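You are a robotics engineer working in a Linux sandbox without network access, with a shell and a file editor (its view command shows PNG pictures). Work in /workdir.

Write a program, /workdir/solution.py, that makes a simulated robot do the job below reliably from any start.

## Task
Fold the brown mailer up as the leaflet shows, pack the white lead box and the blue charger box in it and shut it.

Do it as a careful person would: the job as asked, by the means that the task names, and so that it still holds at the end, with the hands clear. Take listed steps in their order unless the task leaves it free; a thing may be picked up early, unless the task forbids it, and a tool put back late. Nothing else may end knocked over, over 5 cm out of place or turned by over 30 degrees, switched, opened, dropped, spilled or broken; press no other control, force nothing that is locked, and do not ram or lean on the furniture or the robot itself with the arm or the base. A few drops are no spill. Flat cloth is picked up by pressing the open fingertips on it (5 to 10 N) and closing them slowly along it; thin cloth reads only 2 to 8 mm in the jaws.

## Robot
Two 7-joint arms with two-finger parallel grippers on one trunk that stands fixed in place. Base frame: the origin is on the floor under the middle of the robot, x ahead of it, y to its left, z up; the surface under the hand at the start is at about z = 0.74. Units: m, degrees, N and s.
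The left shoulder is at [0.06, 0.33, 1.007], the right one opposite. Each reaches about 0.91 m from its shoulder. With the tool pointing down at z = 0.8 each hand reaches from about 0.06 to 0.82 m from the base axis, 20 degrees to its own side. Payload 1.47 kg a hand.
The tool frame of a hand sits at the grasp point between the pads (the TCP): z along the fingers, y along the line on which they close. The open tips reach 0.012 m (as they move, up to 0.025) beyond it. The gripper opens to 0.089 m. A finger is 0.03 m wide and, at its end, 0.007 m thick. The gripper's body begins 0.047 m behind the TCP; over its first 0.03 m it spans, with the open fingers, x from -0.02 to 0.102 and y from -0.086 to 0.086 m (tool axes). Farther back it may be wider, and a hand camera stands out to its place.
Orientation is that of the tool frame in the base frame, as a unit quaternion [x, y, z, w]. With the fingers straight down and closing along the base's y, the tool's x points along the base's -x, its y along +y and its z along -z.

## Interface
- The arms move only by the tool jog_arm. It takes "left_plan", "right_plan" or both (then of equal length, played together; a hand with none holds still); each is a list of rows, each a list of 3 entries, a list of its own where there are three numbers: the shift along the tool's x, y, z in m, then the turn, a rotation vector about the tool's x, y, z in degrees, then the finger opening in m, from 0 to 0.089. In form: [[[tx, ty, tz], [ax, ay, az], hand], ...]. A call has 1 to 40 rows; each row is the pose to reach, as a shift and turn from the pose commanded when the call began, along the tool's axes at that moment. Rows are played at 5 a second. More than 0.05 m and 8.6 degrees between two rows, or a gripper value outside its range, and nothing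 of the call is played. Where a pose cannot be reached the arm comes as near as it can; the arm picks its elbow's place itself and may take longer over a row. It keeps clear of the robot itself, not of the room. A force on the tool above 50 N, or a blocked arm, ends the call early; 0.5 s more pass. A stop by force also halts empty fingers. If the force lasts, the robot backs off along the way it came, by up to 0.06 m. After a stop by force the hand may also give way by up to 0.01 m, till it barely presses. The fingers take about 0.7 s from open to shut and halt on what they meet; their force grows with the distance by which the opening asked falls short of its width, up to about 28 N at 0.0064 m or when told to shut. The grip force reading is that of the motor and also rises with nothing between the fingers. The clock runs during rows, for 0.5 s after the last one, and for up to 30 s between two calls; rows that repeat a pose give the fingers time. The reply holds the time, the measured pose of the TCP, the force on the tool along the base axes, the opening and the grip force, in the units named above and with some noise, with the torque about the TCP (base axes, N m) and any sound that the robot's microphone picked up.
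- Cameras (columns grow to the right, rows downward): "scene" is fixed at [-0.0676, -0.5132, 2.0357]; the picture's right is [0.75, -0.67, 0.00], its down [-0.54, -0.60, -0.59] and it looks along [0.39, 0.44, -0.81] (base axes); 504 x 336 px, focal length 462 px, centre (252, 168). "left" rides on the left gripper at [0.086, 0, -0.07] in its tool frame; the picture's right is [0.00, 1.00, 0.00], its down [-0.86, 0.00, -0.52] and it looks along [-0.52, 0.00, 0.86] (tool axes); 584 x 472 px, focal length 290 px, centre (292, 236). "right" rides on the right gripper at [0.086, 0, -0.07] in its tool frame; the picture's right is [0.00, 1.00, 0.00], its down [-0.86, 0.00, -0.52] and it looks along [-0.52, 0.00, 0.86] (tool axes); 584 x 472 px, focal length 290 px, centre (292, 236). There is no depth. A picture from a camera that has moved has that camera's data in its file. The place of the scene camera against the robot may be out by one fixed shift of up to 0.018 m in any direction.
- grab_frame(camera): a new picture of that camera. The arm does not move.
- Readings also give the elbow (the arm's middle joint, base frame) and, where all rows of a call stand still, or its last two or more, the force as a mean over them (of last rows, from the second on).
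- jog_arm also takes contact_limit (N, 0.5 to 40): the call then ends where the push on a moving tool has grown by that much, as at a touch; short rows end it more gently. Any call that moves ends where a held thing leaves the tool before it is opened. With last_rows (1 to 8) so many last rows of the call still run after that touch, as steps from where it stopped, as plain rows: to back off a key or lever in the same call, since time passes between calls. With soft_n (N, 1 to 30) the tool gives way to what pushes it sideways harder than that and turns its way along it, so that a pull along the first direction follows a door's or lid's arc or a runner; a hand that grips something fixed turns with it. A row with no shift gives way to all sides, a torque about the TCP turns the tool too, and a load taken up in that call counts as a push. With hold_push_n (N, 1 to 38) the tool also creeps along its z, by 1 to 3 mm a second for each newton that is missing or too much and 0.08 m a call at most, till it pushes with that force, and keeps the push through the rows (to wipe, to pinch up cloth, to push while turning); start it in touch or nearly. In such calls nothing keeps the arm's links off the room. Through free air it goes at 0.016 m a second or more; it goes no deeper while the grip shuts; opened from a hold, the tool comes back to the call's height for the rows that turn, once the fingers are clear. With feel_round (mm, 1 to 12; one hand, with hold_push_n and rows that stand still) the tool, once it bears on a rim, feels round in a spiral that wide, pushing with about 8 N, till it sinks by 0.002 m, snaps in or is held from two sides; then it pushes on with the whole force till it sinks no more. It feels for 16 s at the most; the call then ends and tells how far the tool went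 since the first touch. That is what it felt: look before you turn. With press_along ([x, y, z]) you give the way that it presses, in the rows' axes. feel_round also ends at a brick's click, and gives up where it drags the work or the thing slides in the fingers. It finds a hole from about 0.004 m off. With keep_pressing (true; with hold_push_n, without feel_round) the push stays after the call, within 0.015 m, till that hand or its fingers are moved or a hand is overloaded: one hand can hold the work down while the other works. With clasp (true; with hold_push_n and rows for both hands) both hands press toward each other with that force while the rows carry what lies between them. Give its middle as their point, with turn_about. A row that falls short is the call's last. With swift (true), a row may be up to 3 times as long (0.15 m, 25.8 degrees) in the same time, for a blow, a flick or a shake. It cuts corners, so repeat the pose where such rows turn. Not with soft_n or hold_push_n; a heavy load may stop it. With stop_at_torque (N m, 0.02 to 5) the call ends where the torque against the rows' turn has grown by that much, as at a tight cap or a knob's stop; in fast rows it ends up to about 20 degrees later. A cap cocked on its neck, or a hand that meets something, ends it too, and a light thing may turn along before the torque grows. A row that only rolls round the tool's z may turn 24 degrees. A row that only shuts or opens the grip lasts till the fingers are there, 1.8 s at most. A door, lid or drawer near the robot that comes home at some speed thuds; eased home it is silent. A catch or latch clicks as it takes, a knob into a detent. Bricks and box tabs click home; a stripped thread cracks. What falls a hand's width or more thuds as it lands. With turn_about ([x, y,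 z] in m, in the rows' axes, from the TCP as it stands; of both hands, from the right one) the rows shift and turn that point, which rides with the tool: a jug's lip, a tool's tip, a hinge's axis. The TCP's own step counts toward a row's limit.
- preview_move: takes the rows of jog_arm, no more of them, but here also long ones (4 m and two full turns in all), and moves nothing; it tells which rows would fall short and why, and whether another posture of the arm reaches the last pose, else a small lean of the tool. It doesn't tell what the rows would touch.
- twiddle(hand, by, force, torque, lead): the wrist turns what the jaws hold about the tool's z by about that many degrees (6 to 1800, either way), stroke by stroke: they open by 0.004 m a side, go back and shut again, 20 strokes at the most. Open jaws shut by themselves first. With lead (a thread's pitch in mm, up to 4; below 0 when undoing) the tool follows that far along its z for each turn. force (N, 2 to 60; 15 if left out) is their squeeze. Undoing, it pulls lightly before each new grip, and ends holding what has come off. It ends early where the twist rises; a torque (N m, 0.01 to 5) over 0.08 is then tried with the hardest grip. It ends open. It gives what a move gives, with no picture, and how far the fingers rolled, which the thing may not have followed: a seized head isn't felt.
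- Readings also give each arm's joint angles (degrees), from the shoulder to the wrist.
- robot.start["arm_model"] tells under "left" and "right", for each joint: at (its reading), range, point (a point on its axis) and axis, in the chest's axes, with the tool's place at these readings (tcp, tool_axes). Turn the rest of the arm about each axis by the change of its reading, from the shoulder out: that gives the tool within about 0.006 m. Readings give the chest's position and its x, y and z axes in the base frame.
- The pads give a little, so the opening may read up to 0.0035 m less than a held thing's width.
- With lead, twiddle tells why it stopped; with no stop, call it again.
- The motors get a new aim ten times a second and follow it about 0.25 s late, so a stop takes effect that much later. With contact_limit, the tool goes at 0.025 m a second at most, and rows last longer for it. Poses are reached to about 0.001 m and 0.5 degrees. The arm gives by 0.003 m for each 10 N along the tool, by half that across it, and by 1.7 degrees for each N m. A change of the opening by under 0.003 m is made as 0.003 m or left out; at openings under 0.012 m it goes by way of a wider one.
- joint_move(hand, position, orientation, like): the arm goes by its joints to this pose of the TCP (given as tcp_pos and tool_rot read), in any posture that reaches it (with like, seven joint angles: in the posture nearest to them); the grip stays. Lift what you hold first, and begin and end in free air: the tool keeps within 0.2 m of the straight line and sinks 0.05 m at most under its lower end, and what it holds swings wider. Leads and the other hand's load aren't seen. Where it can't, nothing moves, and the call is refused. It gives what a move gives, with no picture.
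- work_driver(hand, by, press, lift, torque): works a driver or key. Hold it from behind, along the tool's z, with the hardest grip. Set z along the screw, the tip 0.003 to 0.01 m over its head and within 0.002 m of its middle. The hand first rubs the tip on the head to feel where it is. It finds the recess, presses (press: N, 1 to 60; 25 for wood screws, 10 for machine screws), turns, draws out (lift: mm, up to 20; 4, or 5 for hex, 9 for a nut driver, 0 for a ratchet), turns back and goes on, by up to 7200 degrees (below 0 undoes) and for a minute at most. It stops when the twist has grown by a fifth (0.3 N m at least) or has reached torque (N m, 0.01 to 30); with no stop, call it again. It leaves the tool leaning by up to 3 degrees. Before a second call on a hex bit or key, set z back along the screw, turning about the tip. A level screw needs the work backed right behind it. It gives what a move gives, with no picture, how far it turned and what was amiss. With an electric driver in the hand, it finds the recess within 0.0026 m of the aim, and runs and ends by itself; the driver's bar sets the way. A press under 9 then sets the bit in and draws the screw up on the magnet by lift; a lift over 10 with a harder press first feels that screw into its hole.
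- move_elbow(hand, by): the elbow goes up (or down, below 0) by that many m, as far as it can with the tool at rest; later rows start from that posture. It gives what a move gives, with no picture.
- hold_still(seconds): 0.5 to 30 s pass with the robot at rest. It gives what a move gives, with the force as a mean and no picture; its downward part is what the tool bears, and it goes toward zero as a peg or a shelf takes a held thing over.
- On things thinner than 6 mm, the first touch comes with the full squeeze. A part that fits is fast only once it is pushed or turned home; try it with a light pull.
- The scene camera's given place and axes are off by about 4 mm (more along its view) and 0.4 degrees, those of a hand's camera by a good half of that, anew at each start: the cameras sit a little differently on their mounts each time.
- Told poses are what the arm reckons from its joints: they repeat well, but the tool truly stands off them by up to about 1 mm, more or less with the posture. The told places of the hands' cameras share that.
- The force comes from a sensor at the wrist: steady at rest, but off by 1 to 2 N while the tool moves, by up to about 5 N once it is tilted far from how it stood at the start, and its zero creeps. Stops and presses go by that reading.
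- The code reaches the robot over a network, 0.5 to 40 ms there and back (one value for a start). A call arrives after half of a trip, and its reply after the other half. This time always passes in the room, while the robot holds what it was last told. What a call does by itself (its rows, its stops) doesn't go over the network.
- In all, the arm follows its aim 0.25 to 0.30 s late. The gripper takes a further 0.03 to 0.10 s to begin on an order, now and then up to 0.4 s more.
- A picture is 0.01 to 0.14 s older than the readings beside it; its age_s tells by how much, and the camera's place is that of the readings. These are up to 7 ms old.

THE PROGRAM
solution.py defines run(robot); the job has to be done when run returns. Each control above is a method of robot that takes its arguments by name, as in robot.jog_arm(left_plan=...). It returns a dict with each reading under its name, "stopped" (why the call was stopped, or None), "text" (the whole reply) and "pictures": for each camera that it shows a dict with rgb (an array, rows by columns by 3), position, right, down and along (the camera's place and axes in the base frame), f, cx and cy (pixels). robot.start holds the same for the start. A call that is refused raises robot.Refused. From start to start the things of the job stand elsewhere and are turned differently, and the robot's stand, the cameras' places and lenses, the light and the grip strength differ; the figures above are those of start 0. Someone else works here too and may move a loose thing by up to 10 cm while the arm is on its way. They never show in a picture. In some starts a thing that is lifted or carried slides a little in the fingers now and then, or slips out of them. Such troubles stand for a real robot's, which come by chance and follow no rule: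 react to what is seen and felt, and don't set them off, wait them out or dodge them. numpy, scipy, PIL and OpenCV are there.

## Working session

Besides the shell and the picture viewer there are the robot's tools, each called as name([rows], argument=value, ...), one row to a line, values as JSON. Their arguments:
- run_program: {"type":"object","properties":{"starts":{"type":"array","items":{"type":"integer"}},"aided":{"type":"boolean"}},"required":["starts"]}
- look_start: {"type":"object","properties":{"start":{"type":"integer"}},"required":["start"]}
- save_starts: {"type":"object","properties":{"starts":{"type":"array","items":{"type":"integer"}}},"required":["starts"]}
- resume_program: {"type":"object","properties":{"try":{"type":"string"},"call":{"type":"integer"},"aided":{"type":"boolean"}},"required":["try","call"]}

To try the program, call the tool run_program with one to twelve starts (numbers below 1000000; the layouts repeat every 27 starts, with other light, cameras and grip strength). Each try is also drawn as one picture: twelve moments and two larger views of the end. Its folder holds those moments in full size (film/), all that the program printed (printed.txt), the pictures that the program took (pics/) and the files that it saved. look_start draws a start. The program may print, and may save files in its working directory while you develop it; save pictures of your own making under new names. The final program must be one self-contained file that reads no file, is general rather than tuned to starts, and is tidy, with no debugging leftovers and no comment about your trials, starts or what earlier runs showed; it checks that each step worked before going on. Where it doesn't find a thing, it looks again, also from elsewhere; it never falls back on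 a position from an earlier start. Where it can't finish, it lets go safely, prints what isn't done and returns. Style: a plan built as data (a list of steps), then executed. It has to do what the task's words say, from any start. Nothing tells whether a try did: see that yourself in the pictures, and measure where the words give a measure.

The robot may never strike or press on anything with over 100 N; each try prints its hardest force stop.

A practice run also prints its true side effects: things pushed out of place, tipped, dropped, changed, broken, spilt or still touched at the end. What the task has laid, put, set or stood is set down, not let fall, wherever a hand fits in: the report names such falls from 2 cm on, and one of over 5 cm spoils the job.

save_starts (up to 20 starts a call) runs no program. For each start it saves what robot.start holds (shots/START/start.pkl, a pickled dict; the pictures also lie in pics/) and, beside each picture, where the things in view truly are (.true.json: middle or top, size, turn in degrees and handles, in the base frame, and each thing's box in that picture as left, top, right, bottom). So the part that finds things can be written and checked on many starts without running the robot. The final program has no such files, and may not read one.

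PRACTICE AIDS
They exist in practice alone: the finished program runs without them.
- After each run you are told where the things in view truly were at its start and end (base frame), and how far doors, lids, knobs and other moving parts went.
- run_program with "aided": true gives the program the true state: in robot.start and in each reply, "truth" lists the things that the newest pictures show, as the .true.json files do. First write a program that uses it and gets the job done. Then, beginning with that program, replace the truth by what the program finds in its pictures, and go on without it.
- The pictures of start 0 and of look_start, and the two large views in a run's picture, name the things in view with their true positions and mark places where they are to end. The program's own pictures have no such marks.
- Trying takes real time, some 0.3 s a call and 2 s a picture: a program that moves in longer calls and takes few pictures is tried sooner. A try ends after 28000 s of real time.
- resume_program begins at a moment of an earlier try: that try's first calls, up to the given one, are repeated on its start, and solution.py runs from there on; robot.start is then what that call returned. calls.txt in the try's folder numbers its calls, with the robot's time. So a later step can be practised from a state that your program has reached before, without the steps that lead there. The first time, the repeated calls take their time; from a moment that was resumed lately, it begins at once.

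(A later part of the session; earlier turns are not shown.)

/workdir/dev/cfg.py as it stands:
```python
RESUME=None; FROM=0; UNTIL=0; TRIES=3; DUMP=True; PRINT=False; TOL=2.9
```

```bash
cd /workdir && cat src/e_job.py
```

```text
# ------------------------------------------------------------------ the job

BEST_X = 425
SET_TIME = 5
SQUEEZE = 3.5
CAMERA_OUT = 86
OUTER_SURVEY = pose_at((280, 60, 300), cam=180)
INNER_SURVEYS = pose_at((100, 60, 300), 20, 0, 180), pose_at((200, 60, 300), cam=0)
SIDE_VIEW = pose_at((190, -50, 245), 16, -3, -20)
FRONT_VIEW = pose_at((70, -50, 250), 0, -22, 270)
INSIDE_VIEW = pose_at((0, -25, 170), cam=270)

# A hold presses on a surface at the height z, pinches a wall, or bears on the top edges of the ears.
Hold = namedtuple('Hold', 'kind pose newtons z sideways', defaults=(0, 0, (0, 0)))
BASE_BEHIND_FRONT = Hold('press', pose_at((0, 35, 0), 25, 10, 150), 30, sideways=(0, -3))
BASE_BEFORE_BACK = Hold('press', pose_at((40, -5, 0), 20, 0, 180), 25)
SIDE_PANEL = Hold('press', pose_at((205, 0, 0), 10, 0, 0, 70), 20)
BASE = Hold('press', pose_at((40, 0, 0), 18, 0, 0), 25)
RIM = Hold('press', pose_at((104, 10, 66), 28, 0, 0), 20, z=60)
WALL = Hold('pinch', pose_at((94, -25, 45), 0, -18, 270, 34))
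EARS = Hold('bear', draw_ears_path(-15), z=70)

# A box's grip is given about its own middle, with its length along u. The slot is the v where it is set down;
# `lowest` is how far the fingertips can go down there before the hand meets the walls.
Box = namedtuple('Box', 'name hand size colour grip width slot lowest')
WHITE_BOX = Box('white lead box', 'left', (115, 44, 19), lambda rgb: rgb[..., :2].min(-1),
                pose_at((0, 0, 9), 0, 0, 0, 70), 44, -18, 24)
BLUE_BOX = Box('blue charger box', 'right', (80, 48, 22), lambda rgb: rgb[..., 2] - rgb[..., 0],
               pose_at((0, -8, 9), 0, -18, 270, 89), 80, 28, 5)
FLOOR = 2 * HALF_CARD


class Job:
    def __init__(self, robot):
        self.robot, self.arms, self.eyes = robot, Arms(robot), Eyes()
        self.holds, self.site, self.packed, self.carried, self.stale = {}, None, [], None, False

    # ---- looking

    def view(self, hand):
        arms, other = self.arms, OTHER[hand]
        arms.wait(0.5)
        picture = self.robot.grab_frame(camera=hand)['pictures'][hand]
        return View(picture, self.eyes.mounts[hand], arms.gap(hand), (*arms.reading(other), arms.gap(other)))

    def survey(self):
        """Look over the whole bench with both hands; the first time, also choose where to fold."""
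        arms, eyes, views = self.arms, self.eyes, []
        arms.set_frame(420, 0, -90)
        hands = sorted(HANDS, key=lambda hand: -SIDE[hand] * arms.tcp[hand][1])
        for poses in [OUTER_SURVEY], INNER_SURVEYS:
            for hand in hands:
                for pose in poses:
                    arms.jump(hand, pose)
                    views.append(self.view(hand))
        if not eyes.find(views) or (self.site is None and not eyes.calibrate(views)):
            raise Trouble('the mailer is not to be seen')
        if self.site is None:
            edge = eyes.find_edge(views)
            self.site = np.array([np.clip(BEST_X, edge + 85, edge + 185), 0, -90])
        arms.set_frame(*eyes.place)
        eyes.find_clutter(views)
        for box in (WHITE_BOX, BLUE_BOX):
            if box not in self.packed and not eyes.find_box(box, views):
                raise Trouble(f'the {box.name} is not to be seen')
        self.stale = False

    def look(self, hand, expected=()):
        """Measure where the mailer is and how it is bent; `expected` are the creases just worked."""
        arms, views = self.arms, []
        pose = FRONT_VIEW if arms.pose(hand)[5] > 170 and self.eyes.locked else SIDE_VIEW
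        for shift in (0, 0, 0), (40, -30, 70):
            arms.travel(hand, moved(pose, *shift))
            views.append(self.view(hand))
            if self.eyes.follow(views, dict(expected)) or (len(views) > 1 and self.eyes.find(views)):
                return arms.set_frame(*self.eyes.place)
        raise Lost('the mailer is not where it was')

    def look_inside(self, box):
        """The u, v and angle of a box on the mailer's floor."""
        arms, eyes = self.arms, self.eyes
        for shift in (0, 0, 0), (30, 10, 40):
            arms.travel('right', moved(INSIDE_VIEW, *shift))
            views = [self.view('right')]
            if eyes.follow(views, {}):
                arms.set_frame(*eyes.place)
            if eyes.find_box(box, views, FLOOR, eyes.place[:2], 50):
                x, y, yaw = eyes.boxes[box.name] - eyes.place
                return *(arms.frame.T @ [x, y, 0])[:2], wrap(yaw, 180)
        raise Lost(f'the {box.name} is not in the mailer')

    def outline(self, place):
        """Points along the panels of the flat blank when it lies at this place."""
        points = np.vstack([np.linspace(panel.outline, np.roll(panel.outline, 1, 0), 8).reshape(-1, 2)
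                            for panel in PANELS.values()])
        return points @ turn(UP, place[2])[:2, :2].T + place[:2]

    # ---- holding

    def let_go(self, hand):
        arms, hold = self.arms, self.holds.pop(hand, None)
        if hold:
            if hold.kind == 'pinch':
                arms.grip(hand, hold.pose[6])
            arms.rise(hand, max(30, 110 - arms.pose(hand)[2]))
        if np.linalg.norm((arms.pose(hand) - STATION)[[0, 1, 2, 6]]) > 15:
            arms.to_station(hand)

    def take(self, hand, hold):
        arms = self.arms
        arms.travel(hand, hold.pose, 130 if hold.z else 110)
        self.holds[hand] = hold
        if hold.kind == 'press':
            arms.touch_down(hand, hold.pose, hold.z)
            arms.press(hand, hold.newtons, hold.sideways)
        elif hold.kind == 'bear':
            arms.move(hand, hold.pose, *trace(draw_ears_path, -15, 0, step=5), *trace(draw_ears_path, 0, 11, step=1.5))
        else:
            arms.ease(hand, hold.pose)
            arms.grip(hand, 0)

    def hold(self, hand, hold):
        """Hold the mailer with this hand, then find its place with the other."""
        if self.holds.get(hand) is hold:
            return
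        if hand in self.holds:
            self.let_go(hand)
        self.let_go(OTHER[hand])
        self.take(hand, hold)
        before = self.eyes.place
        self.look(OTHER[hand])
        if size(self.eyes.place - before) > 15:
            raise Trouble('the mailer has been moved')

    # ---- the boxes

    def box_pose(self, box, place):
        """The grip for a box lying at this place, with the camera turned the way the wrist allows."""
        hand, arms = box.hand, self.arms
        u, v, _ = arms.own_axes(hand).T @ (np.r_[place[:2], BENCH_Z] - arms.origin)
        angle = SIDE[hand] * (place[2] - bearing(*arms.frame[:2, 0]))
        middle = np.clip(box.grip[5], 30, 165) - box.grip[5]
        return carried(box.grip, u, v, middle + wrap(angle - middle, 180))

    def look_down(self, box, height):
        """Find a box from just beyond its end, where its sides hardly show; if need be from higher up."""
        arms, hand, place = self.arms, box.hand, self.eyes.boxes[box.name]
        grip = self.box_pose(box, place)
        end = (sum(box.size[:2]) - box.width) / 2
        for z, beyond in (height, 15), (220, 90):
            pose = pose_at(grip[:3] + (end + beyond - CAMERA_OUT) * heading(grip[5]) + z * UP, 0, 0, *grip[5:])
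            arms.travel(hand, pose, min(z, 110))
            arms.move(hand, pose)
            if self.eyes.find_box(box, [self.view(hand)], 0, place[:2], min(z, 140)):
                return self.eyes.boxes[box.name]
        raise Lost(f'the {box.name} is not where it was')

    def pick(self, box):
        arms, hand, place = self.arms, box.hand, self.look_down(box, 110)
        for _ in range(3):
            aimed, place = place, self.look_down(box, 45)
            if np.linalg.norm((place - aimed)[:2]) < 15:
                break
        pose = self.box_pose(box, place)
        arms.move(hand, moved(pose, z=45), moved(pose, z=24))
        arms.ease(hand, pose, limit=4)
        arms.grip(hand, box.width - SQUEEZE)
        arms.loaded, self.carried = True, box
        arms.move(hand, moved(arms.pose(hand), z=15), step=8)
        if not self.gripped(box):
            raise Trouble(f'the {box.name} is not in the fingers')

    def gripped(self, box):
        return self.arms.reply[f'{box.hand}_finger_force'] > 4 and abs(self.arms.gap(box.hand) - box.width + 0.5) < 2.2

    def put_down(self, box, lowest, opening):
        """Lower a box until it stands, and leave it."""
        arms, hand = self.arms, box.hand
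        arms.move(hand, np.r_[arms.pose(hand)[:2], lowest, arms.pose(hand)[3:]], step=2, contact_limit=2)
        if arms.pose(hand)[2] > max(lowest + 5, 22):
            raise Trouble(f'the {box.name} caught on something')
        arms.loaded, self.carried = False, None
        arms.grip(hand, opening)
        arms.move(hand, moved(arms.pose(hand), z=30), step=10)
        arms.rise(hand, 70)

    def put_on_bench(self, box, place):
        arms, pose = self.arms, opened(self.box_pose(box, place), box.width - SQUEEZE)
        arms.move(box.hand, moved(pose, z=arms.pose(box.hand)[2] - pose[2]), moved(pose, z=15), step=25)
        self.put_down(box, 2, box.grip[6])
        self.eyes.boxes[box.name] = place
        self.look_down(box, 110)
        self.let_go(box.hand)

    def clearance(self, box, place, points):
        """How far a box at this place lies from each of these points of the bench."""
        length, width, _ = box.size
        local = (points - place[:2]) @ turn(UP, place[2])[:2, :2]
        return distance_to(rectangle(-length / 2, length / 2, -width / 2, width / 2), local)

    def move_aside(self, box):
        """Put a box on a free spot if the sliding blank or the folding hands would meet it."""
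        eyes, place = self.eyes, self.eyes.boxes[box.name]
        swept = np.vstack([self.outline(at) for at in np.linspace(eyes.place, self.site, 12)]
                          + [grid(range(-70, 140, 10), range(-270, 271, 10)) + self.site[:2]])
        if self.clearance(box, place, swept).min() > 18:
            return
        taken = np.vstack([swept, eyes.taken[self.clearance(box, place, eyes.taken) > 25]])
        spots = [np.array([self.site[0] + x, -SIDE[box.hand] * y, 0])
                 for y in range(325, 560, 15) for x in (50, 20, 80, -10, 110, -40)]
        spot = max(spots, key=lambda spot: min(32, self.clearance(box, spot, taken).min()))
        self.arms.set_frame(*self.site)
        self.pick(box)
        self.put_on_bench(box, spot)
        if self.clearance(box, eyes.boxes[box.name], swept).min() < 10:
            raise Trouble(f'the {box.name} is still in the way')

    def carry_in(self, box):
        """Carry a box in over a side wall and set it down in its slot."""
        arms, hand = self.arms, box.hand
        self.pick(box)
        slot = opened(moved(box.grip, v=box.slot, z=FLOOR), box.width - SQUEEZE)
        above, now = moved(slot, z=84), arms.pose(hand)
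        beside = np.r_[240, slot[1] - 12, now[2], slot[3:]]
        arms.move(hand, np.r_[now[:3], slot[3:5], min(slot[5], 250), slot[6]], beside,
                  moved(above, 190, -12), moved(above, v=-12), above, step=25)
        if arms.move(hand, moved(slot, z=24), step=5, contact_limit=5) and arms.pose(hand)[2] > slot[2] + 35:
            raise Trouble(f'the {box.name} caught on a wall')
        self.put_down(box, box.lowest, box.width + 5)
        self.eyes.boxes[box.name] = self.eyes.place

    def pack(self, box):
        for hand in sorted(HANDS, key=lambda hand: hand in self.holds):
            self.let_go(hand)
        self.look(box.hand)
        if np.linalg.norm((self.eyes.boxes[box.name] - self.eyes.place)[:2]) > 70:
            self.carry_in(box)
        self.let_go('left')
        self.look_inside(box)
        self.packed.append(box)

    def shove(self, box, goal):
        """Ease a packed box toward the front wall, to make room behind it."""
        arms, hand = self.arms, 'right'
        for _ in range(3):
            u, v, angle = self.look_inside(box)
            if v + box.size[0] / 3 * abs(sin(angle)) < goal + 5:
                return
            behind = resting(pose_at((u + 2 * np.clip(angle, -12, 12), 33, 0), 0, -24, 270), FLOOR + 4)
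            arms.move(hand, moved(behind, v=-12, z=90), moved(behind, z=50))
            arms.ease(hand, behind, limit=4)
            arms.move(hand, moved(behind, v=goal + box.size[1] / 2 + 20 - behind[1]), step=2)
            arms.move(hand, moved(arms.pose(hand), v=4), moved(arms.pose(hand), v=4, z=90))
        raise Trouble(f'the {box.name} does not slide forward')

    # ---- sliding the blank

    def drag(self, way):
        """Press two fingertips on the blank and move them by this x, y and turn."""
        arms, tip = self.arms, pose_at((110, 0, 0), cam=0)
        start = np.r_[self.eyes.place[:2], self.eyes.place[2] + np.clip(-90 - way[2] / 2 - self.eyes.place[2], -50, 50)]
        arms.set_frame(*start)
        for hand in HANDS:
            arms.travel(hand, tip, 60)
            arms.move(hand, moved(tip, z=12))
        arms.play({hand: [arms.target(hand, moved(tip, z=z)) for z in (9, 6, 4, 2, 1, 0, 0)] for hand in HANDS})
        rows = {hand: [] for hand in HANDS}
        for phase in np.linspace(0, 180, int(size(way) / 5) + 4)[1:]:
            arms.set_frame(*start + way * (1 - cos(phase)) / 2)
            for hand in HANDS:
                rows[hand].append(arms.target(hand, tip))
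        arms.play(rows, hold_push_n=10)
        arms.play({hand: [arms.target(hand, moved(tip, z=z)) for z in (10, 50)] for hand in HANDS})

    def square_up(self):
        """Slide the blank until it lies square before the robot. It may follow the fingertips only in part."""
        arms, eyes, follows = self.arms, self.eyes, 0.9
        for _ in range(10):
            place = eyes.place
            left = np.r_[self.site[:2] - place[:2], wrap(self.site[2] - place[2])]
            if np.linalg.norm(left[:2]) < 10 and abs(left[2]) < 3:
                return
            way = left * min(1 / follows, 45 / max(abs(left[2]), 1), 110 / size(left))
            self.drag(way)
            eyes.place = place + follows * way
            arms.set_frame(*self.site)
            arms.to_station('left')
            self.look('right')
            follows = np.clip(size(eyes.place - place) / size(way), 0.35, 1)
        raise Trouble('the blank does not slide into place')

    # ---- folding

    def rub_up(self, hand, path, edge, rubbed, goal, via=110):
        """Press a pad against the edge of a flat flap and raise it by friction, then by its underside."""
        arms, inward, start = self.arms, -heading(edge.outward), path(0, -8)
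        arms.travel(hand, start, via)
        arms.jump(hand, moved(start, z=60))
        for newtons in (13, 16, 19):
            floor = max(arms.touch_down(hand, start), -1)
            arms.move(hand, resting(start, floor + 0.7))
            arms.move(hand, resting(path(0, 7), floor + 0.7), step=2, contact_limit=2.5)
            off = (resting(arms.pose(hand), floor - 0.5) - path(0))[:3]
            arms.move(hand, moved(path(0), *off))
            # The push takes a while to build up, so the pad waits on the bench for it within the same call.
            angles = np.r_[np.zeros(10), np.linspace(0, 1, 31)[1:] ** 1.3 * rubbed]
            push = arms.pushing(hand, unit(inward - 0.8 * (arms.bend(hand) @ inward) * UP), newtons)
            arms.move(hand, *[moved(path(angle), *off) for angle in angles], **push)
            now = arms.pose(hand)
            if (now - path(rubbed))[:3] @ inward < 12 or np.linalg.norm(arms.force(hand)) > 2:
                onward = trace(partial(path, overlap=3), rubbed, goal)
                return arms.move(hand, *[pose for pose in onward if (pose - now)[:3] @ inward > 5], step=10)
            arms.move(hand, moved(now, z=15), moved(start, z=now[2] + 15))
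        raise Trouble('the pad slips off the edge of the card')

    def fold_front(self, hand):
        arms, start = self.arms, self.eyes.angles['front'] - 10
        if start < 3:
            self.rub_up(hand, front_path, FRONT_EDGE, 46, 134, via=60)
        else:
            arms.travel(hand, front_path(start, -6, 11))
            arms.move(hand, front_path(start, -6, 11), *trace(partial(front_path, depth=11), start, 134))
        arms.wait(SET_TIME)
        clear = opened(moved(front_path(78), v=-10), 50)
        arms.move(hand, *trace(front_path, 134, 78, step=15), clear, moved(clear, z=40))

    def lift_back(self, hand):
        arms = self.arms
        self.rub_up(hand, back_path, WING_EDGE, 45, 86)
        arms.wait(SET_TIME)
        arms.move(hand, *trace(lambda angle: back_path(angle, 0, 14, 66), 86, 26, step=6))
        arms.move(hand, moved(arms.pose(hand), u=70, v=15, z=20))

    def fold_back(self, hand):
        arms, path = self.arms, lambda angle, overlap=0: back_path(angle, overlap, 14, 66)
        _, v, z = on_card(self.eyes.angles, f'wing {hand}', SIDE[hand] * 110, 224)
        start = max(15, bearing(v - 59, z) - 10)
        arms.travel(hand, moved(path(start, -8), u=70), 130)
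        arms.move(hand, moved(path(start, -8), u=70), path(start, -8), *trace(path, start, 142))
        arms.wait(SET_TIME)
        arms.move(hand, *trace(lambda angle: back_path(angle, opening=66), 142, 66, step=6))
        arms.move(hand, moved(arms.pose(hand), u=90, z=30))

    def fold_ears(self, hand):
        arms = self.arms
        for wall in ('back', 'front'):
            if self.eyes.angles[f'{wall} ear {hand}'] < 75:
                path = partial(ear_path, wall, self.eyes.angles[wall])
                entry = moved(path(-15), u=40 * (wall == 'back'))
                arms.travel(hand, entry, 150 if wall == 'back' else 110)
                arms.move(hand, moved(entry, z=25))
                arms.ease(hand, entry, path(-15), limit=10)
                arms.move(hand, *trace(path, -15, 155, step=10))
                arms.wait(SET_TIME)
                arms.move(hand, *trace(path, 155, 70, step=12), moved(path(70), u=15))

    def raise_side(self, hand):
        arms = self.arms
        if on_card(self.eyes.angles, f'inner {hand}', SIDE[hand] * 235, 0)[2] < 16:
            self.rub_up(hand, side_path, SIDE_EDGE, 42, 62)
        else:
            arms.travel(hand, side_path(20, -8))
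            arms.move(hand, side_path(20, -8, 16), *trace(partial(side_path, depth=16), 15, 60, step=5))
        arms.move(hand, raise_path(0, 58), *trace(raise_path, (0, 58), (92, 55), (92, 62), step=5), step=8)
        arms.wait(SET_TIME)
        clear = moved(raise_path(55, 30), u=20)
        arms.move(hand, *trace(raise_path, (92, 62), (55, 30), step=6), moved(clear, z=5), moved(clear, z=70))

    def roll_side(self, hand):
        """Roll the inner wall over the ears and press its tabs home."""
        arms, angles = self.arms, self.eyes.angles
        if angles[f'outer {hand}'] < 81 and angles[f'top {hand}'] + angles[f'inner {hand}'] < 75:
            entry = moved(roll_path(50, 25), u=15)
            way = trace(roll_path, (50, 25), (91, 45), (91, 75), step=6) + trace(roll_path, (90, 75), (90, 99), step=3)
        else:
            # A wall that has sprung out again is pushed upright from outside.
            entry = pose_at((165, 20, 40), 35, -25, 270, 68, pad=-34)
            way = [moved(entry, u=-15, z=2), moved(entry, u=-40, z=12), moved(entry, u=-64, z=12), roll_path(90, 99)]
        arms.travel(hand, moved(entry, u=10, z=60))
        arms.ease(hand, entry, limit=10)
        arms.move(hand, *way, *trace(roll_path, (90, 99), (90, 150), step=3), step=20)
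        for _ in range(3):
            arms.move(hand, roll_path(90, 150), *trace(roll_path, (90, 150), (90, 180), step=2))
            arms.move(hand, moved(arms.pose(hand), z=-6), step=2, contact_limit=5)
            arms.grip(hand, 0)
            if arms.gap(hand) < 13:
                break
        else:
            raise Trouble('the tabs catch on the floor')
        arms.clicks = 0
        for _ in range(3):
            arms.press(hand, 30)
            arms.move(hand, *[opened(arms.pose(hand), 13)] * 12, **arms.pushing(hand, -UP, 30))
            if arms.clicks >= 2:
                break
            arms.grip(hand, 0)
        arms.grip(hand, 28)
        arms.rise(hand, 90)

    def fold_wing(self, hand):
        arms, outside = self.arms, pose_at((200, 0, 140), cam=225)
        if self.eyes.angles['lid'] > 3:
            before = pose_at((40, -20, 150), 0, -35, 250)
            arms.travel(hand, before, 200)
            arms.move(hand, before, *[moved(before, v=78 + self.eyes.angles['lid'])] * 15, before, step=15)
        arms.travel(hand, outside)
        arms.move(hand, moved(wing_path(-20), u=60, z=20), wing_path(-20))
        arms.ease(hand, *trace(wing_path, -20, 163, step=8), limit=18)
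        arms.wait(SET_TIME)
        arms.move(hand, *trace(wing_path, 163, 70, step=12), moved(wing_path(70), u=40, z=10), outside)

    def fold_tuck(self, hand):
        """Crease the tuck; meanwhile a lid that leans is bent the other way, so that it ends upright."""
        arms, lid = self.arms, self.eyes.angles['lid']
        start, bent = (max(0, self.eyes.angles['tuck']), lid), (95, -0.6 * lid)
        outside = pose_at((260, 20, 200), cam=0, opening=44)
        arms.to_station(hand, 0)
        arms.move(hand, outside, moved(tuck_path(*start, 44), u=60, z=20), tuck_path(*start, 44))
        arms.grip(hand, 0)
        arms.move(hand, *trace(tuck_path, start, bent))
        arms.wait(SET_TIME)
        arms.move(hand, *trace(tuck_path, bent, (55, 0), step=6))
        arms.grip(hand, 30)
        arms.move(hand, moved(tuck_path(55, 0, 30), u=60, z=10), outside)

    def shut_lid(self, hand):
        """Bring the lid over with the tuck curled in, let the tuck go inside the front wall, and press."""
        arms, start, corner = self.arms, lid_path(-6, 32, 89), lid_and_tuck_path(68, 102)
        arms.to_station(hand, start[5])
        arms.move(hand, moved(start, u=200, v=10, z=20), moved(start, v=10, z=20), start)
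        arms.ease(hand, *trace(lid_path, (-6, 32, 89), (0, 32, 89), (52, 12, 89), step=3),
                  *trace(lid_and_tuck_path, (52, 32), (52, 113), (60, 109), (68, 102), step=3),
                  *trace(lid_path, (68, corner[4], corner[6]), (68, -10, 70)),
                  *trace(lid_path, (68, -10, 70), (89, -10, 70), step=2), limit=18)
        arms.move(hand, *[arms.pose(hand)] * 12, **arms.pushing(hand, -UP, 15))
        arms.wait(3)
        arms.rise(hand, 70)

    def free(self, hand):
        """Get a hand clear of the work from wherever it stopped."""
        arms = self.arms
        arms.take_reading(hand)
        arms.loaded, box = False, self.carried
        if box and box.hand == hand:
            self.carried = None
            if self.gripped(box):
                arms.rise(hand, max(0, 96 - arms.pose(hand)[2]))
                return self.put_on_bench(box, self.eyes.boxes[box.name])
            arms.grip(hand, min(89, box.width + 8))
        elif hand not in self.holds:
            arms.grip(hand, min(89, arms.gap(hand) + 14))
        if hand not in self.holds and np.linalg.norm(arms.pose(hand)[3:5]) < 55:
            arms.rise(hand, max(0, 110 - arms.pose(hand)[2]))
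        self.let_go(hand)

    def recover(self, trouble):
        """Free both hands, the one that holds the mailer last, and find everything again."""
        for hand in sorted(HANDS, key=lambda hand: hand in self.holds):
            for _ in range(2):
                try:
                    self.free(hand)
                    break
                except (Trouble, self.robot.Refused) as more:
                    print(f'The {hand} hand is not free yet: {more}')
        self.stale = self.stale or isinstance(trouble, Lost)


# ------------------------------------------------------------------ the plan

# In a folding step one hand works while the other takes `hold`. `goal` gives the least, the usual and the
# greatest angle that each crease may end at; `locks` are the angles that can no longer change after the step.
Step = namedtuple('Step', 'name action arguments hold goal locks', defaults=((), None, {}, {}))


def ears_step(side):
    return Step(f'turn in the {side} ears', Job.fold_ears, (side,), BASE,
                {f'{wall} ear {side}': (65, 85, 115) for wall in ('back', 'front')})


def side_steps(side, raising_hold, rolling_hold, **locks):
    outer, top, inner = (f'{name} {side}' for name in ('outer', 'top', 'inner'))
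    return [
        Step(f'raise the {side} side', Job.raise_side, (side,), raising_hold,
             {outer: (32, 50, 100), top: (0, 22, 125), inner: (-10, 3, 100)}),
        Step(f'roll the {side} inner wall in', Job.roll_side, (side,), rolling_hold,
             {outer: (81, 90, 103), top: (-10, 88, 130), inner: (-10, 92, 130)},
             {outer: 90, top: 90, inner: 90, f'front ear {side}': 90, f'back ear {side}': 90, **locks})]


PLAN = [
    Step('find the mailer and the boxes', Job.survey),
    Step('make room on the right', Job.move_aside, (BLUE_BOX,)),
    Step('make room on the left', Job.move_aside, (WHITE_BOX,)),
    Step('lay the blank square', Job.square_up),
    Step('raise the front wall', Job.fold_front, ('right',), BASE_BEHIND_FRONT, {'front': (55, 76, 100)}),
    Step('lift the back wall', Job.lift_back, ('right',), BASE_BEFORE_BACK, {'back': (12, 34, 100)}),
    Step('raise the back wall', Job.fold_back, ('right',), SIDE_PANEL, {'back': (52, 72, 100)}),
    ears_step('right'),
    ears_step('left'),
    *side_steps('left', BASE, EARS),
    *side_steps('right', WALL, WALL, front=89, back=89.5),
    Step('pack the white lead box', Job.pack, (WHITE_BOX,)),
    Step('make room behind it', Job.shove, (WHITE_BOX, -26)),
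    Step('pack the blue charger box', Job.pack, (BLUE_BOX,)),
    Step('turn in the right wing', Job.fold_wing, ('right',), WALL, {'wing right': (85, 94, 120)}),
    Step('turn in the left wing', Job.fold_wing, ('left',), WALL, {'wing left': (85, 94, 120)}),
    Step('crease the tuck', Job.fold_tuck, ('left',), WALL, {'tuck': (35, 53, 100)}),
    Step('shut the lid', Job.shut_lid, ('left',), RIM, {'lid': (85, 90, 100), 'tuck': (70, 88, 125)}),
]
TRIES = 3


def unmet(job, step):
    """Look at the creases that a step works on, and tell which of them are not as they should be."""
    job.look(step.arguments[0], {crease: usual for crease, (_, usual, _) in step.goal.items()})
    return [f'the {crease} crease stands at {job.eyes.angles[crease]:.0f} degrees'
            for crease, (least, _, most) in step.goal.items() if not least <= job.eyes.angles[crease] <= most]


def attempt(job, step, again):
    """Do a step once; raises Trouble unless the cameras then show its goal."""
    if job.stale:
        job.survey()
    if again and step.goal and not unmet(job, step) and not step.locks:
        return
    if step.hold:
        job.hold(OTHER[step.arguments[0]], step.hold)
    step.action(job, *step.arguments)
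    faults = step.goal and unmet(job, step)
    if faults:
        raise Trouble(', '.join(faults))
    job.eyes.locked.update(step.locks)


def execute(job, plan):
    for index, step in enumerate(plan):
        for tries in range(TRIES):
            try:
                attempt(job, step, tries > 0)
                break
            except (Trouble, job.robot.Refused) as trouble:
                print(f'Could not {step.name}: {trouble}')
                job.recover(trouble)
        else:
            print('Not done:', '; '.join(left.name for left in plan[index:]))
            return
    for hand in HANDS:
        job.let_go(hand)
    print('The mailer is packed and shut.')


def run(robot):
    execute(Job(robot), PLAN)
```

```bash
cd /workdir && cat src/c_vision.py && cat dev/dv.py && cat dev/S dev/G
```

```text
# ------------------------------------------------------------------ vision

# A finger in its own camera's picture: column from the middle, row, and columns gained per mm of opening.
OWN_FINGER = np.array([(-2, 264, 1.15), (18, 264, 1.35), (38, 292, 1.35), (46, 352, 1.6), (60, 362, 2), (108, 400, 2.1),
                       (233, 440, 0.7), (292, 445, 0), (292, 472, 0), (-2, 472, 0), (-2, 442, 0), (-2, 440, 1.8)])
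# Balls that cover the other hand: x and z in its tool axes, radius, and radius gained per mm of opening.
HAND_BALLS = [(0, 5, 22, 0.5), (0, -20, 32, 0.5), (0, -50, 50, 0.45), (0, -85, 55, 0.3), (90, -88, 38, 0),
              (55, -125, 30, 0)] + [(0, z, 58, 0) for z in range(-120, -330, -35)]
BALL = np.array([unit(point) for point in grid(*[(-1, -0.4, 0.4, 1)] * 3)])
MOUNT_SPREAD = np.array([2, 2, 3, 0.25, 0.25, 0.25])


def card_points(spacing):
    """For each panel, points round both faces of the flat card, no farther apart than this."""
    points = {}
    for name, panel in PANELS.items():
        corners = np.array(panel.outline, float)
        rim = np.vstack([np.linspace(a, b, int(np.linalg.norm(b - a) / spacing) + 1, endpoint=False)
                         for a, b in zip(corners, np.roll(corners, -1, 0))])
        points[name] = np.vstack([np.c_[rim, np.full(len(rim), w)] for w in (HALF_CARD, -HALF_CARD)])
    return points


CORNERS, RIMS = card_points(1000), card_points(6)


def posed(state, points):
    """Where each panel's points lie over the bench; a state is x, y, yaw and then the crease angles."""
    frame, top_face = turn(UP, state[2]), [-np.inf, -np.inf, 2 * HALF_CARD]
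    return [np.maximum(points[name] @ (frame @ rotation).T + frame @ shift + [*state[:2], 0], top_face)
            for name, (rotation, shift) in placements(dict(zip(CREASES, state[3:]))).items()]


def widened(image, by):
    return cv2.dilate(image.astype('f4'), np.ones((2 * by + 1, 2 * by + 1), 'u1'))


def sample(image, pixels):
    return map_coordinates(image, [pixels[:, 1], pixels[:, 0]], order=1, mode='nearest')


class View:
    """A picture from a hand, and what it shows: card, other things, or the hands themselves."""

    def __init__(self, picture, mount, opening, other_hand):
        self.picture, self.mount = picture, mount
        self.position = 1000 * np.array(picture['position']) - BENCH_Z * UP
        self.axes = np.column_stack([picture['right'], picture['down'], picture['along']])
        self.hidden = self.hands(opening, *other_hand)
        self.rgb = self.balanced(cv2.GaussianBlur(np.asarray(picture['rgb'], 'f4'), (0, 0), 0.8))
        red, green, blue = cv2.split(self.rgb)
        light = red + green + blue + 15
        brown = (red - blue - 2.2 * abs(red - 2.15 * green + 1.15 * blue) - 3) / light > 0.05
        brown = cv2.morphologyEx(cv2.medianBlur(brown.astype('u1'), 3), cv2.MORPH_CLOSE, np.ones((3, 3), 'u1'))
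        # The card ends where its colour has dropped to half.
        card = (widened(1 - brown, 2) == 0) | ((widened(brown, 1) > 0) & (red - blue > widened(red - blue, 2) / 2))
        inside, outside = (cv2.distanceTransform(mask.astype('u1'), cv2.DIST_L2, 0) for mask in (card, ~card))
        self.distance = cv2.GaussianBlur(np.where(card, 0.5 - inside, outside - 0.5).astype('f4'), (0, 0), 0.8)
        self.votes = np.where(self.hidden, 0, np.where(card, 1, -1)).astype('f4')
        shade = cv2.GaussianBlur(np.log(light), (0, 0), 1)
        step = np.minimum(widened(shade, 2) + widened(-shade, 2), 0.5)
        self.edges = np.where(self.hidden, 0, 8 * step - 1.5).astype('f4')

    def project(self, points):
        shift, twist = self.mount.reshape(2, 3)
        local = (points - self.position) @ self.axes @ cv2.Rodrigues(np.radians(twist))[0] - shift
        centre = self.picture['cx'] - 0.5, self.picture['cy'] - 0.5
        return centre + self.picture['f'] * local[:, :2] / np.maximum(local[:, 2:], 20)

    def hands(self, own_opening, tcp, axes, opening):
        mask = np.ones(np.shape(self.picture['rgb'])[:2], 'u1')
        mask[3:-3, 3:-3] = 0
        columns, rows, gains = OWN_FINGER.T
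        for sign in (-1, 1):
            cv2.fillPoly(mask, [np.c_[self.picture['cx'] + sign * (columns + gains * own_opening), rows].astype('i4')], 1)
        for x, z, radius, gain in HAND_BALLS:
            rim = tcp - BENCH_Z * UP + axes @ [x, 0, z] + (radius + gain * opening) * BALL
            if ((rim - self.position) @ self.axes[:, 2]).min() > 20:
                cv2.fillConvexPoly(mask, cv2.convexHull(self.project(rim).astype('i4')), 1)
        return mask > 0

    def balanced(self, rgb):
        """The colours scaled so that the bench is a middle grey."""
        pixels = self.project(grid(range(380, 750, 6), range(-600, 600, 6), [0]))
        seen = pixels[sample(self.hidden.astype('f4'), pixels) == 0].astype(int)
        colours = rgb[seen[:, 1], seen[:, 0]]
        warmth = (colours[:, 0] - colours[:, 2]) / (colours.sum(1) + 15)
        pale = (abs(warmth) < 0.12) & (colours.sum(1) > 180)
        if pale.sum() < 50:
            return rgb
        return rgb * 150 / np.median(colours[pale & (warmth < np.percentile(warmth[pale], 10) + 0.05)], 0).astype('f4')

    def draw(self, panels):
        """The model as this camera sees it: 1 on the card, 2 on its edges."""
        image = np.zeros(self.hidden.shape, 'u1')
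        for corners in sorted(panels, key=lambda corners: corners[:, 2].mean()):
            hull = cv2.convexHull((self.project(corners) * 16).astype('i4'))
            cv2.fillConvexPoly(image, hull, 1, shift=4)
            cv2.polylines(image, [hull], True, 2, shift=4)
        return image

    def match(self, panels):
        """How well the model covers the card and how well its edges lie on steps of shade."""
        image = self.draw(panels)
        return self.votes[image > 0].sum() + self.edges[image == 2].sum()

    def outline(self, state):
        """Which rim points of the model lie on its outline, in free view."""
        pixels = self.project(np.vstack(posed(state, RIMS)))
        border = widened(self.draw(posed(state, CORNERS)) == 0, 1)
        return (sample(border, pixels) > 0.4) & (sample(widened(self.hidden, 3), pixels) == 0)

    def box_match(self, box, z, centre, yaw, reach, step):
        """The best place for the top of a box turned by yaw, by the least contrast along its four sides."""
        length, width, height = box.size
        count = int((reach + length / 2) / step) + 8
        flat = step * grid(*[np.arange(-count, count + 1)] * 2)
        points = np.c_[flat @ turn(UP, yaw)[:2, :2].T + centre, np.full(len(flat), z + height)]
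        pixels = self.project(points).astype('f4').reshape(2 * count + 1, -1, 2)
        colour = cv2.remap(np.where(self.hidden, np.nan, box.colour(self.rgb)).astype('f4'), pixels, None,
                           cv2.INTER_LINEAR, borderValue=np.nan)
        sides = []
        for axis, across, along in ((0, length, width), (1, width, length)):
            span = (int(along / step / 2) * 2 - 1, 3)
            band = cv2.sepFilter2D(colour, -1, *[np.ones(n) / n for n in (span[::-1] if axis else span)])
            half = round(across / step / 2)
            sides += [np.roll(band, sign * (half - 2), axis) - np.roll(band, sign * (half + 2), axis)
                      for sign in (1, -1)]
        score = np.nan_to_num(np.min(sides, 0) + np.mean(sides, 0) / 2).ravel() * (abs(flat).max(1) <= reach)
        return score.max(), np.r_[points[score.argmax(), :2], yaw]


class Eyes:
    """Keeps the place and the crease angles of the mailer, the places of the boxes and the cameras' errors."""

    def __init__(self):
        self.place, self.angles, self.boxes = np.zeros(3), dict.fromkeys(CREASES, 0.0), {}
        self.locked, self.taken = {}, np.zeros((0, 2))
        self.mounts = {hand: np.zeros(6) for hand in HANDS}

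    def state(self, changes=()):
        return np.r_[self.place, list({**self.angles, **self.locked, **dict(changes)}.values())]

    def keep(self, state):
        self.place, self.angles = state[:3], dict(zip(CREASES, state[3:]))

    def match(self, views, state):
        panels = posed(state, CORNERS)
        return sum(view.match(panels) for view in views)

    def slide(self, views, state, steps):
        """Shift and turn the model, in ever smaller steps, while it matches better."""
        best = self.match(views, state)
        for step in steps:
            for _ in range(8):
                moves = np.eye(len(state))[:3] * [[step], [step], [step / 2]]
                score, trial = max(((self.match(views, state + move), state + move) for move in [*moves, *-moves]),
                                   key=lambda pair: pair[0])
                if score <= best:
                    break
                best, state = score, trial
        return state

    def bend(self, views, state, crease, reach):
        """The state with one crease at the angle that matches best."""
        move = np.eye(len(state))[3 + CREASES.index(crease)]
        changes = [change for change in range(-reach, reach + 1, 3) if -6 < state @ move + change < 125] or [0]
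        return state + move * max(changes, key=lambda change: self.match(views, state + move * change) - 2 * abs(change))

    def fit(self, views, state, mounts=()):
        """Fit the model's outline, and these camera errors, by least squares; tells the share of it that fits."""
        loose = (state[3:] > 15) & [crease not in self.locked for crease in CREASES]
        loose[CREASES.index('lid')] = state[3 + CREASES.index('back')] > 15
        spread = np.r_[20, 20, 10, np.where(loose, 4, 0.3), np.tile(MOUNT_SPREAD, len(mounts))]
        prior = values = np.r_[state, np.zeros(6 * len(mounts))]

        def misses(values):
            for mount, errors in zip(mounts, values[len(state):].reshape(-1, 6)):
                mount[:] = errors
            points = np.vstack(posed(values[:len(state)], RIMS))
            return np.concatenate([sample(view.distance, view.project(points[chosen]))
                                   for view, chosen in zip(views, outlines)])

        for scale in (6, 4, 3, 2, 1.5, 1, 1, 1):
            outlines = [view.outline(values[:len(state)]) for view in views]
            slopes = np.column_stack([(misses(values + change) - misses(values - change)) * 10
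                                      for change in np.diag(spread / 20 * np.where(spread > 5, 0.3, 1))])
            slopes /= np.where(spread > 5, 0.3, 1)
            miss = misses(values)
            weighted = slopes.T * 0.3 / (1 + (miss / scale) ** 2) ** 2
            values = values - spread * np.linalg.solve(weighted @ slopes + np.eye(len(values)),
                                                       weighted @ miss + (values - prior) / spread)
        return values[:len(state)], (abs(misses(values)) < 2).sum() / max(len(miss), 60)

    def follow(self, views, expected, near=None):
        """Measure the mailer near where it was; `expected` holds the likely angles of the creases just worked."""
        loose = {crease: 24 for crease in ('front', 'back') if self.angles[crease] > 15 and crease not in self.locked}
        loose.update({'lid': 24} if self.angles['back'] > 15 else {}, **dict.fromkeys(expected, 90))

        def bent(state, most):
            for crease, reach in loose.items():
                state = self.bend(views, state, crease, min(reach, most))
            return state

        before, after = (np.r_[self.place if near is None else near, self.state(changes)[3:]] for changes in ({}, expected))
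        guesses = before, bent(before, 90), after, bent(after, 90)
        state = max((self.slide(views, guess, (16, 8, 4)) for guess in guesses), key=partial(self.match, views))
        for most in (90, 12):
            state = self.slide(views, bent(state, most), (4, 2))
        state, share = self.fit(views, state)
        if share > 0.55:
            self.keep(state)
        return share > 0.55

    def find(self, views):
        """Search the whole bench for the mailer. True if it is found."""
        match = partial(self.match, views)
        places = grid(range(300, 661, 60), range(-300, 301, 60), range(-240, 31, 30))
        guesses = sorted((np.r_[place, self.state()[3:]] for place in places), key=match)
        return self.follow(views, {}, max((self.slide(views, state, (32, 16, 8)) for state in guesses[-3:]), key=match)[:3])

    def calibrate(self, views):
        """Find how the cameras sit on their mounts, from views of the flat blank. True if all views agree."""
        state, share = self.fit(views, self.state(), list(self.mounts.values()))
        self.keep(state)
        return share > 0.75

    def find_edge(self, views):
        """The x of the bench's near edge, where its light top gives way to the darker floor."""
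        xs, ys, lights = np.arange(100, self.place[0] - 40, 4), range(-300, 301, 20), []
        for view in views:
            light = np.where(view.hidden, np.nan, view.rgb.sum(-1))
            lights.append(sample(light, view.project(grid(xs, ys, [0]))).reshape(len(xs), -1))
        light = np.hstack(lights)
        return xs[1 + np.nansum(np.clip(light[2:] - light[:-2], 0, 150), 1).argmax()]

    def find_clutter(self, views):
        """Keep the points near the robot where no view shows bare bench."""
        points = grid(range(200, 700, 8), range(-640, 641, 8), [0])
        bare = [sample((~view.hidden & (view.rgb.min(-1) > np.maximum(80, 0.78 * view.rgb.max(-1)))).astype('f4'),
                       view.project(points)) > 0.5 for view in views]
        self.taken = points[~np.any(bare, 0), :2]

    def find_box(self, box, views, z=0, centre=(500, 0), reach=620):
        """Search for a box whose underside is at the height z. True if it is found."""
        _, place, view = max(((*view.box_match(box, z, centre, yaw, reach, 3), view)
                              for view in views for yaw in range(0, 180, 8)), key=lambda found: found[0])
        score, place = max((view.box_match(box, z, place[:2], place[2] + change, 8, 0.7) for change in range(-7, 8)),
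                           key=lambda found: found[0])
        if score > 22:
            self.boxes[box.name] = place
        return score > 22
"""dev wrapper: logging proxy, truth-based looks, state saving for resume"""
import sol, pickle, json, os, time, traceback, builtins, numpy as np, cv2
from sol import *
import cfg
np.set_printoptions(precision=1,suppress=True,linewidth=200)
_log=open('log.txt','a')
def log(*a): _log.write(' '.join(str(x) for x in a)+'\n'); _log.flush()
def say(*a): log('##',*a); builtins.print(*a) if cfg.PRINT else 0
sol.print=lambda *a:(log('## !!',*a),builtins.print(*a))
NAME={'front wall':'front','back wall':'back','lid':'lid','tuck flap':'tuck'}
for s_ in HANDS:
    for a_,b_ in (('front ear','front ear'),('back ear','back ear'),('outer wall','outer'),('wall top','top'),('inner wall','inner'),('lid wing','wing')): NAME[f'{s_} {a_}']=f'{b_} {s_}'
def short(k): w=k.split(); return k if len(w)==1 else (w[0][0]+'ear' if len(w)==3 else w[0])+w[-1][0].upper()
class Proxy:
    def __init__(s,robot):
        s.r=robot; s.start=robot.start; s.Refused=robot.Refused; s.n=0; s.T={}; s.ang=dict.fromkeys(CREASES,0.); s.said=dict(s.ang); s.job=None; s.note(robot.start); s.pl=None; s.bp={}
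    def note(s,r):
        for t in r.get('truth',[]) or []:
            n=t['name'].replace('brown mailer ',''); s.T[n]=t
            if 'now' in t: s.ang[NAME[n]]=t['now']
    def place(s,n='brown mailer'): t=s.T[n]; return np.array([t['centre'][0]*1000,t['centre'][1]*1000,t['yaw']])
    def __getattr__(s,name):
        f=getattr(s.r,name)
        def g(**kw):
            s.n+=1
            try: r=f(**kw)
            except Exception as e: log(s.n,name,'REFUSED',e); raise
            s.note(r); A=s.job.arms; m=''
            if name=='grab_frame' or kw.get('seconds')==.5: return r
            for h in HANDS:
                F=A.own_axes(h).T@r[h+'_contact_force']
                if h+'_plan' in kw or kw.get('hand')==h:
                    R=Rotation.from_quat(r[h+'_tool_rot']).as_matrix(); o=r[h+'_opening']*1000
                    p=A.own_axes(h).T@(np.array(r[h+'_tcp_pos'])*1000+R[:,2]*tip_length(min(o,89))-A.origin)
                    m+=f" {h[0]}{p} F{F.round()} o{o:.0f}{'/%.0fN'%r[h+'_finger_force'] if r[h+'_finger_force']>2 else ''} j{[round(r[h+'_joint angles'][i]) for i in (0,2,6)]}"
                elif np.linalg.norm(F)>2: m+=f" |{h[0]}F{F.round()}"
            odd=[l[:140] for l in r['text'].split('\n') if not l.startswith(('left_','right_','time','chest','left joints','right joints','truth','stops so far')) and 'changed by as much' not in l and l.strip()]
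            ch={k:v for k,v in s.ang.items() if abs(v-s.said[k])>cfg.TOL}; s.said.update(ch)
            m+=''.join(f' {short(k)}={v:.0f}' for k,v in ch.items())
            if 'brown mailer' in s.T:
                p=np.r_[s.place(),s.T['brown mailer'].get('tilt',0)]
                if s.pl is None or abs(p-s.pl).max()>1.5: m+=f' AT{p.round()}'; s.pl=p
            for b in ('blue charger box','white lead box'):
                if b in s.T:
                    p=np.r_[s.place(b),s.T[b]['centre'][2]*1000-740,s.T[b].get('tilt',0)]
                    if b not in s.bp or abs(p-s.bp[b]).max()>1.5: m+=f' {b[:4]}{p.round()}'; s.bp[b]=p
            log(s.n,'t%.0f'%r['time'],name[:4] if name!='jog_arm' else '',m,'STOP' if r['stopped'] else '',odd or '')
            return r
        return g
_V=View.__init__
def _init(s,picture,mount,opening,other): s.args=(opening,other); s.raw=picture; _V(s,{**{k:picture[k] for k in ('position','right','down','along','f','cx','cy')},'rgb':np.array(picture['rgb'])},mount,opening,other)
View.__init__=_init
_fit=Eyes.fit; _bm=View.box_match; SC=[]
def fit(s,*a): r=_fit(s,*a); s.share=r[1]; return r
def bm(s,*a): r=_bm(s,*a); SC.append(r[0]); return r
Eyes.fit=fit; View.box_match=bm
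class DevJob(Job):
    shot=0; depth=0; stepname=''
    def __init__(s,P):
        Job.__init__(s,P); e=s.eyes
        for name in ('follow','find','calibrate','find_box'): s.wrap(name)
    def wrap(s,name):
        f=getattr(Eyes,name)
        def g(*a):
            e=s.eyes; P=s.robot
            if s.depth: return f(e,*a)
            import copy; before=copy.deepcopy({k:v for k,v in e.__dict__.items() if not callable(v)})
            s.depth=1; t=time.time()
            try: ok=f(e,*a)
            finally: s.depth=0
            views=a[1] if name=='find_box' else a[0]; s.shot+=1
            args=[x.name if isinstance(x,Box) else x for x in a if x is not views]
            if cfg.DUMP:
                pics=[{**{k:v for k,v in w.picture.items() if k!='rgb'},'png':cv2.imencode('.png',w.picture['rgb'])[1],'opening':w.args[0],'other':w.args[1],'hand':[h for h in HANDS if e.mounts[h] is w.mount][0]} for w in views]
                pickle.dump(dict(kind=name,pics=pics,T=P.T,ang=dict(P.ang),extra=args,step=s.stepname,n=P.n,eyes=before,reply=None),open('look%03d.pkl'%s.shot,'wb'))
            m=f'   >{s.shot} {name} {ok}'
            if name=='find_box':
                n=a[0].name; m+=f' {n[:5]} sc{max(SC[-15:]):.0f}'
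                if ok:
                    m+=f' {e.boxes[n]}'
                    if n in P.T: d=e.boxes[n]-P.place(n); d[2]=wrap(d[2],180); m+=f' err{d}'
            else:
                m+=f' sh{e.share:.2f}'
                if 'brown mailer' in P.T: m+=f' err{e.place-P.place()} '+' '.join(f'{short(k)}={v:.0f}/{P.ang[k]:.0f}' for k,v in e.angles.items() if k not in e.locked and abs(v-P.ang[k])>8 or (name=='follow' and k in a[1]))
                else: m+=f' {e.place} '+' '.join(f'{short(k)}={v:.0f}' for k,v in e.angles.items() if name=='follow' and k in a[1])
                if name=='calibrate': m+=str({h:v.round(2).tolist() for h,v in e.mounts.items()})
            log(m); return ok
        setattr(s.eyes,name,g)
def run(robot):
    P=Proxy(robot); job=DevJob(P); P.job=job; plan=PLAN
    if cfg.RESUME:
        st=pickle.load(open(cfg.RESUME,'rb')); job.arms.__dict__.update(st['arms']); job.eyes.__dict__.update(st['eyes']); job.site=st['site']; job.packed=[b for b in (WHITE_BOX,BLUE_BOX) if b.name in st.get('packed',[])]
        job.holds={h:getattr(sol,n) for h,n in st['holds'].items()}; P.n=st['n']; P.T={**st['T'],**P.T}; P.ang=st['ang']; P.said=dict(P.ang); plan=PLAN[cfg.FROM:]
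    if cfg.UNTIL: plan=plan[:cfg.UNTIL-(len(PLAN)-len(plan))]
    real=sol.attempt; sol.TRIES=cfg.TRIES
    def attempt(job,step,again):
        i=[x.name for x in PLAN].index(step.name); job.stepname=step.name
        st=dict(i=i,n=P.n,T=P.T,ang=P.ang,site=job.site,eyes={k:v for k,v in job.eyes.__dict__.items() if not callable(v)},packed=[b.name for b in job.packed],arms={k:v for k,v in job.arms.__dict__.items() if k not in('robot','reply')},
                holds={h:[n for n in dir(sol) if getattr(sol,n) is v][0] for h,v in job.holds.items()})
        if not os.path.exists('st%02d.pkl'%i): pickle.dump(st,open('st%02d.pkl'%i,'wb'))
        before=dict(P.ang); n=P.n; log('== step',i,step.name,'from call',n)
        try: real(job,step,again)
        finally: say(i,step.name,'@%d t%.0f'%(n,job.arms.reply['time']),P.place().round() if 'brown mailer' in P.T else '',' '.join(f'{short(k)}={v:.0f}' for k,v in P.ang.items() if abs(v-before[k])>2.5))
    sol.attempt=attempt
    try:
        if hasattr(cfg,'go'): cfg.go(job,P,log)
        else: sol.execute(job,plan)
    except Exception: log(traceback.format_exc()); raise
#!/bin/bash
# step summaries of the last N runs
for d in $(ls -d /workdir/runs/*/ | sort -V | tail -${1:-1}); do echo $d; grep '^##\|Error\|REFUSED' $d/log.txt | cut -c4-${2:-170}; done
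#!/bin/bash
# G run from to [width]: compact log lines between two steps
sed -n "/^== step $2 /,/^== step $3 /p" /workdir/runs/$1*/log.txt | grep -v ' join \|[lr]\[2\(89\|9[01]\)\.' | sed 's/|[lr]F\[[^]]*\]//; s/ j\[[^]]*\]//; s/\. / /g; s/\.\]/]/g; s/  */ /g; s/stopped in row//; s/the held thing left.*/LEFT/' | cut -c1-${4:-120}
```

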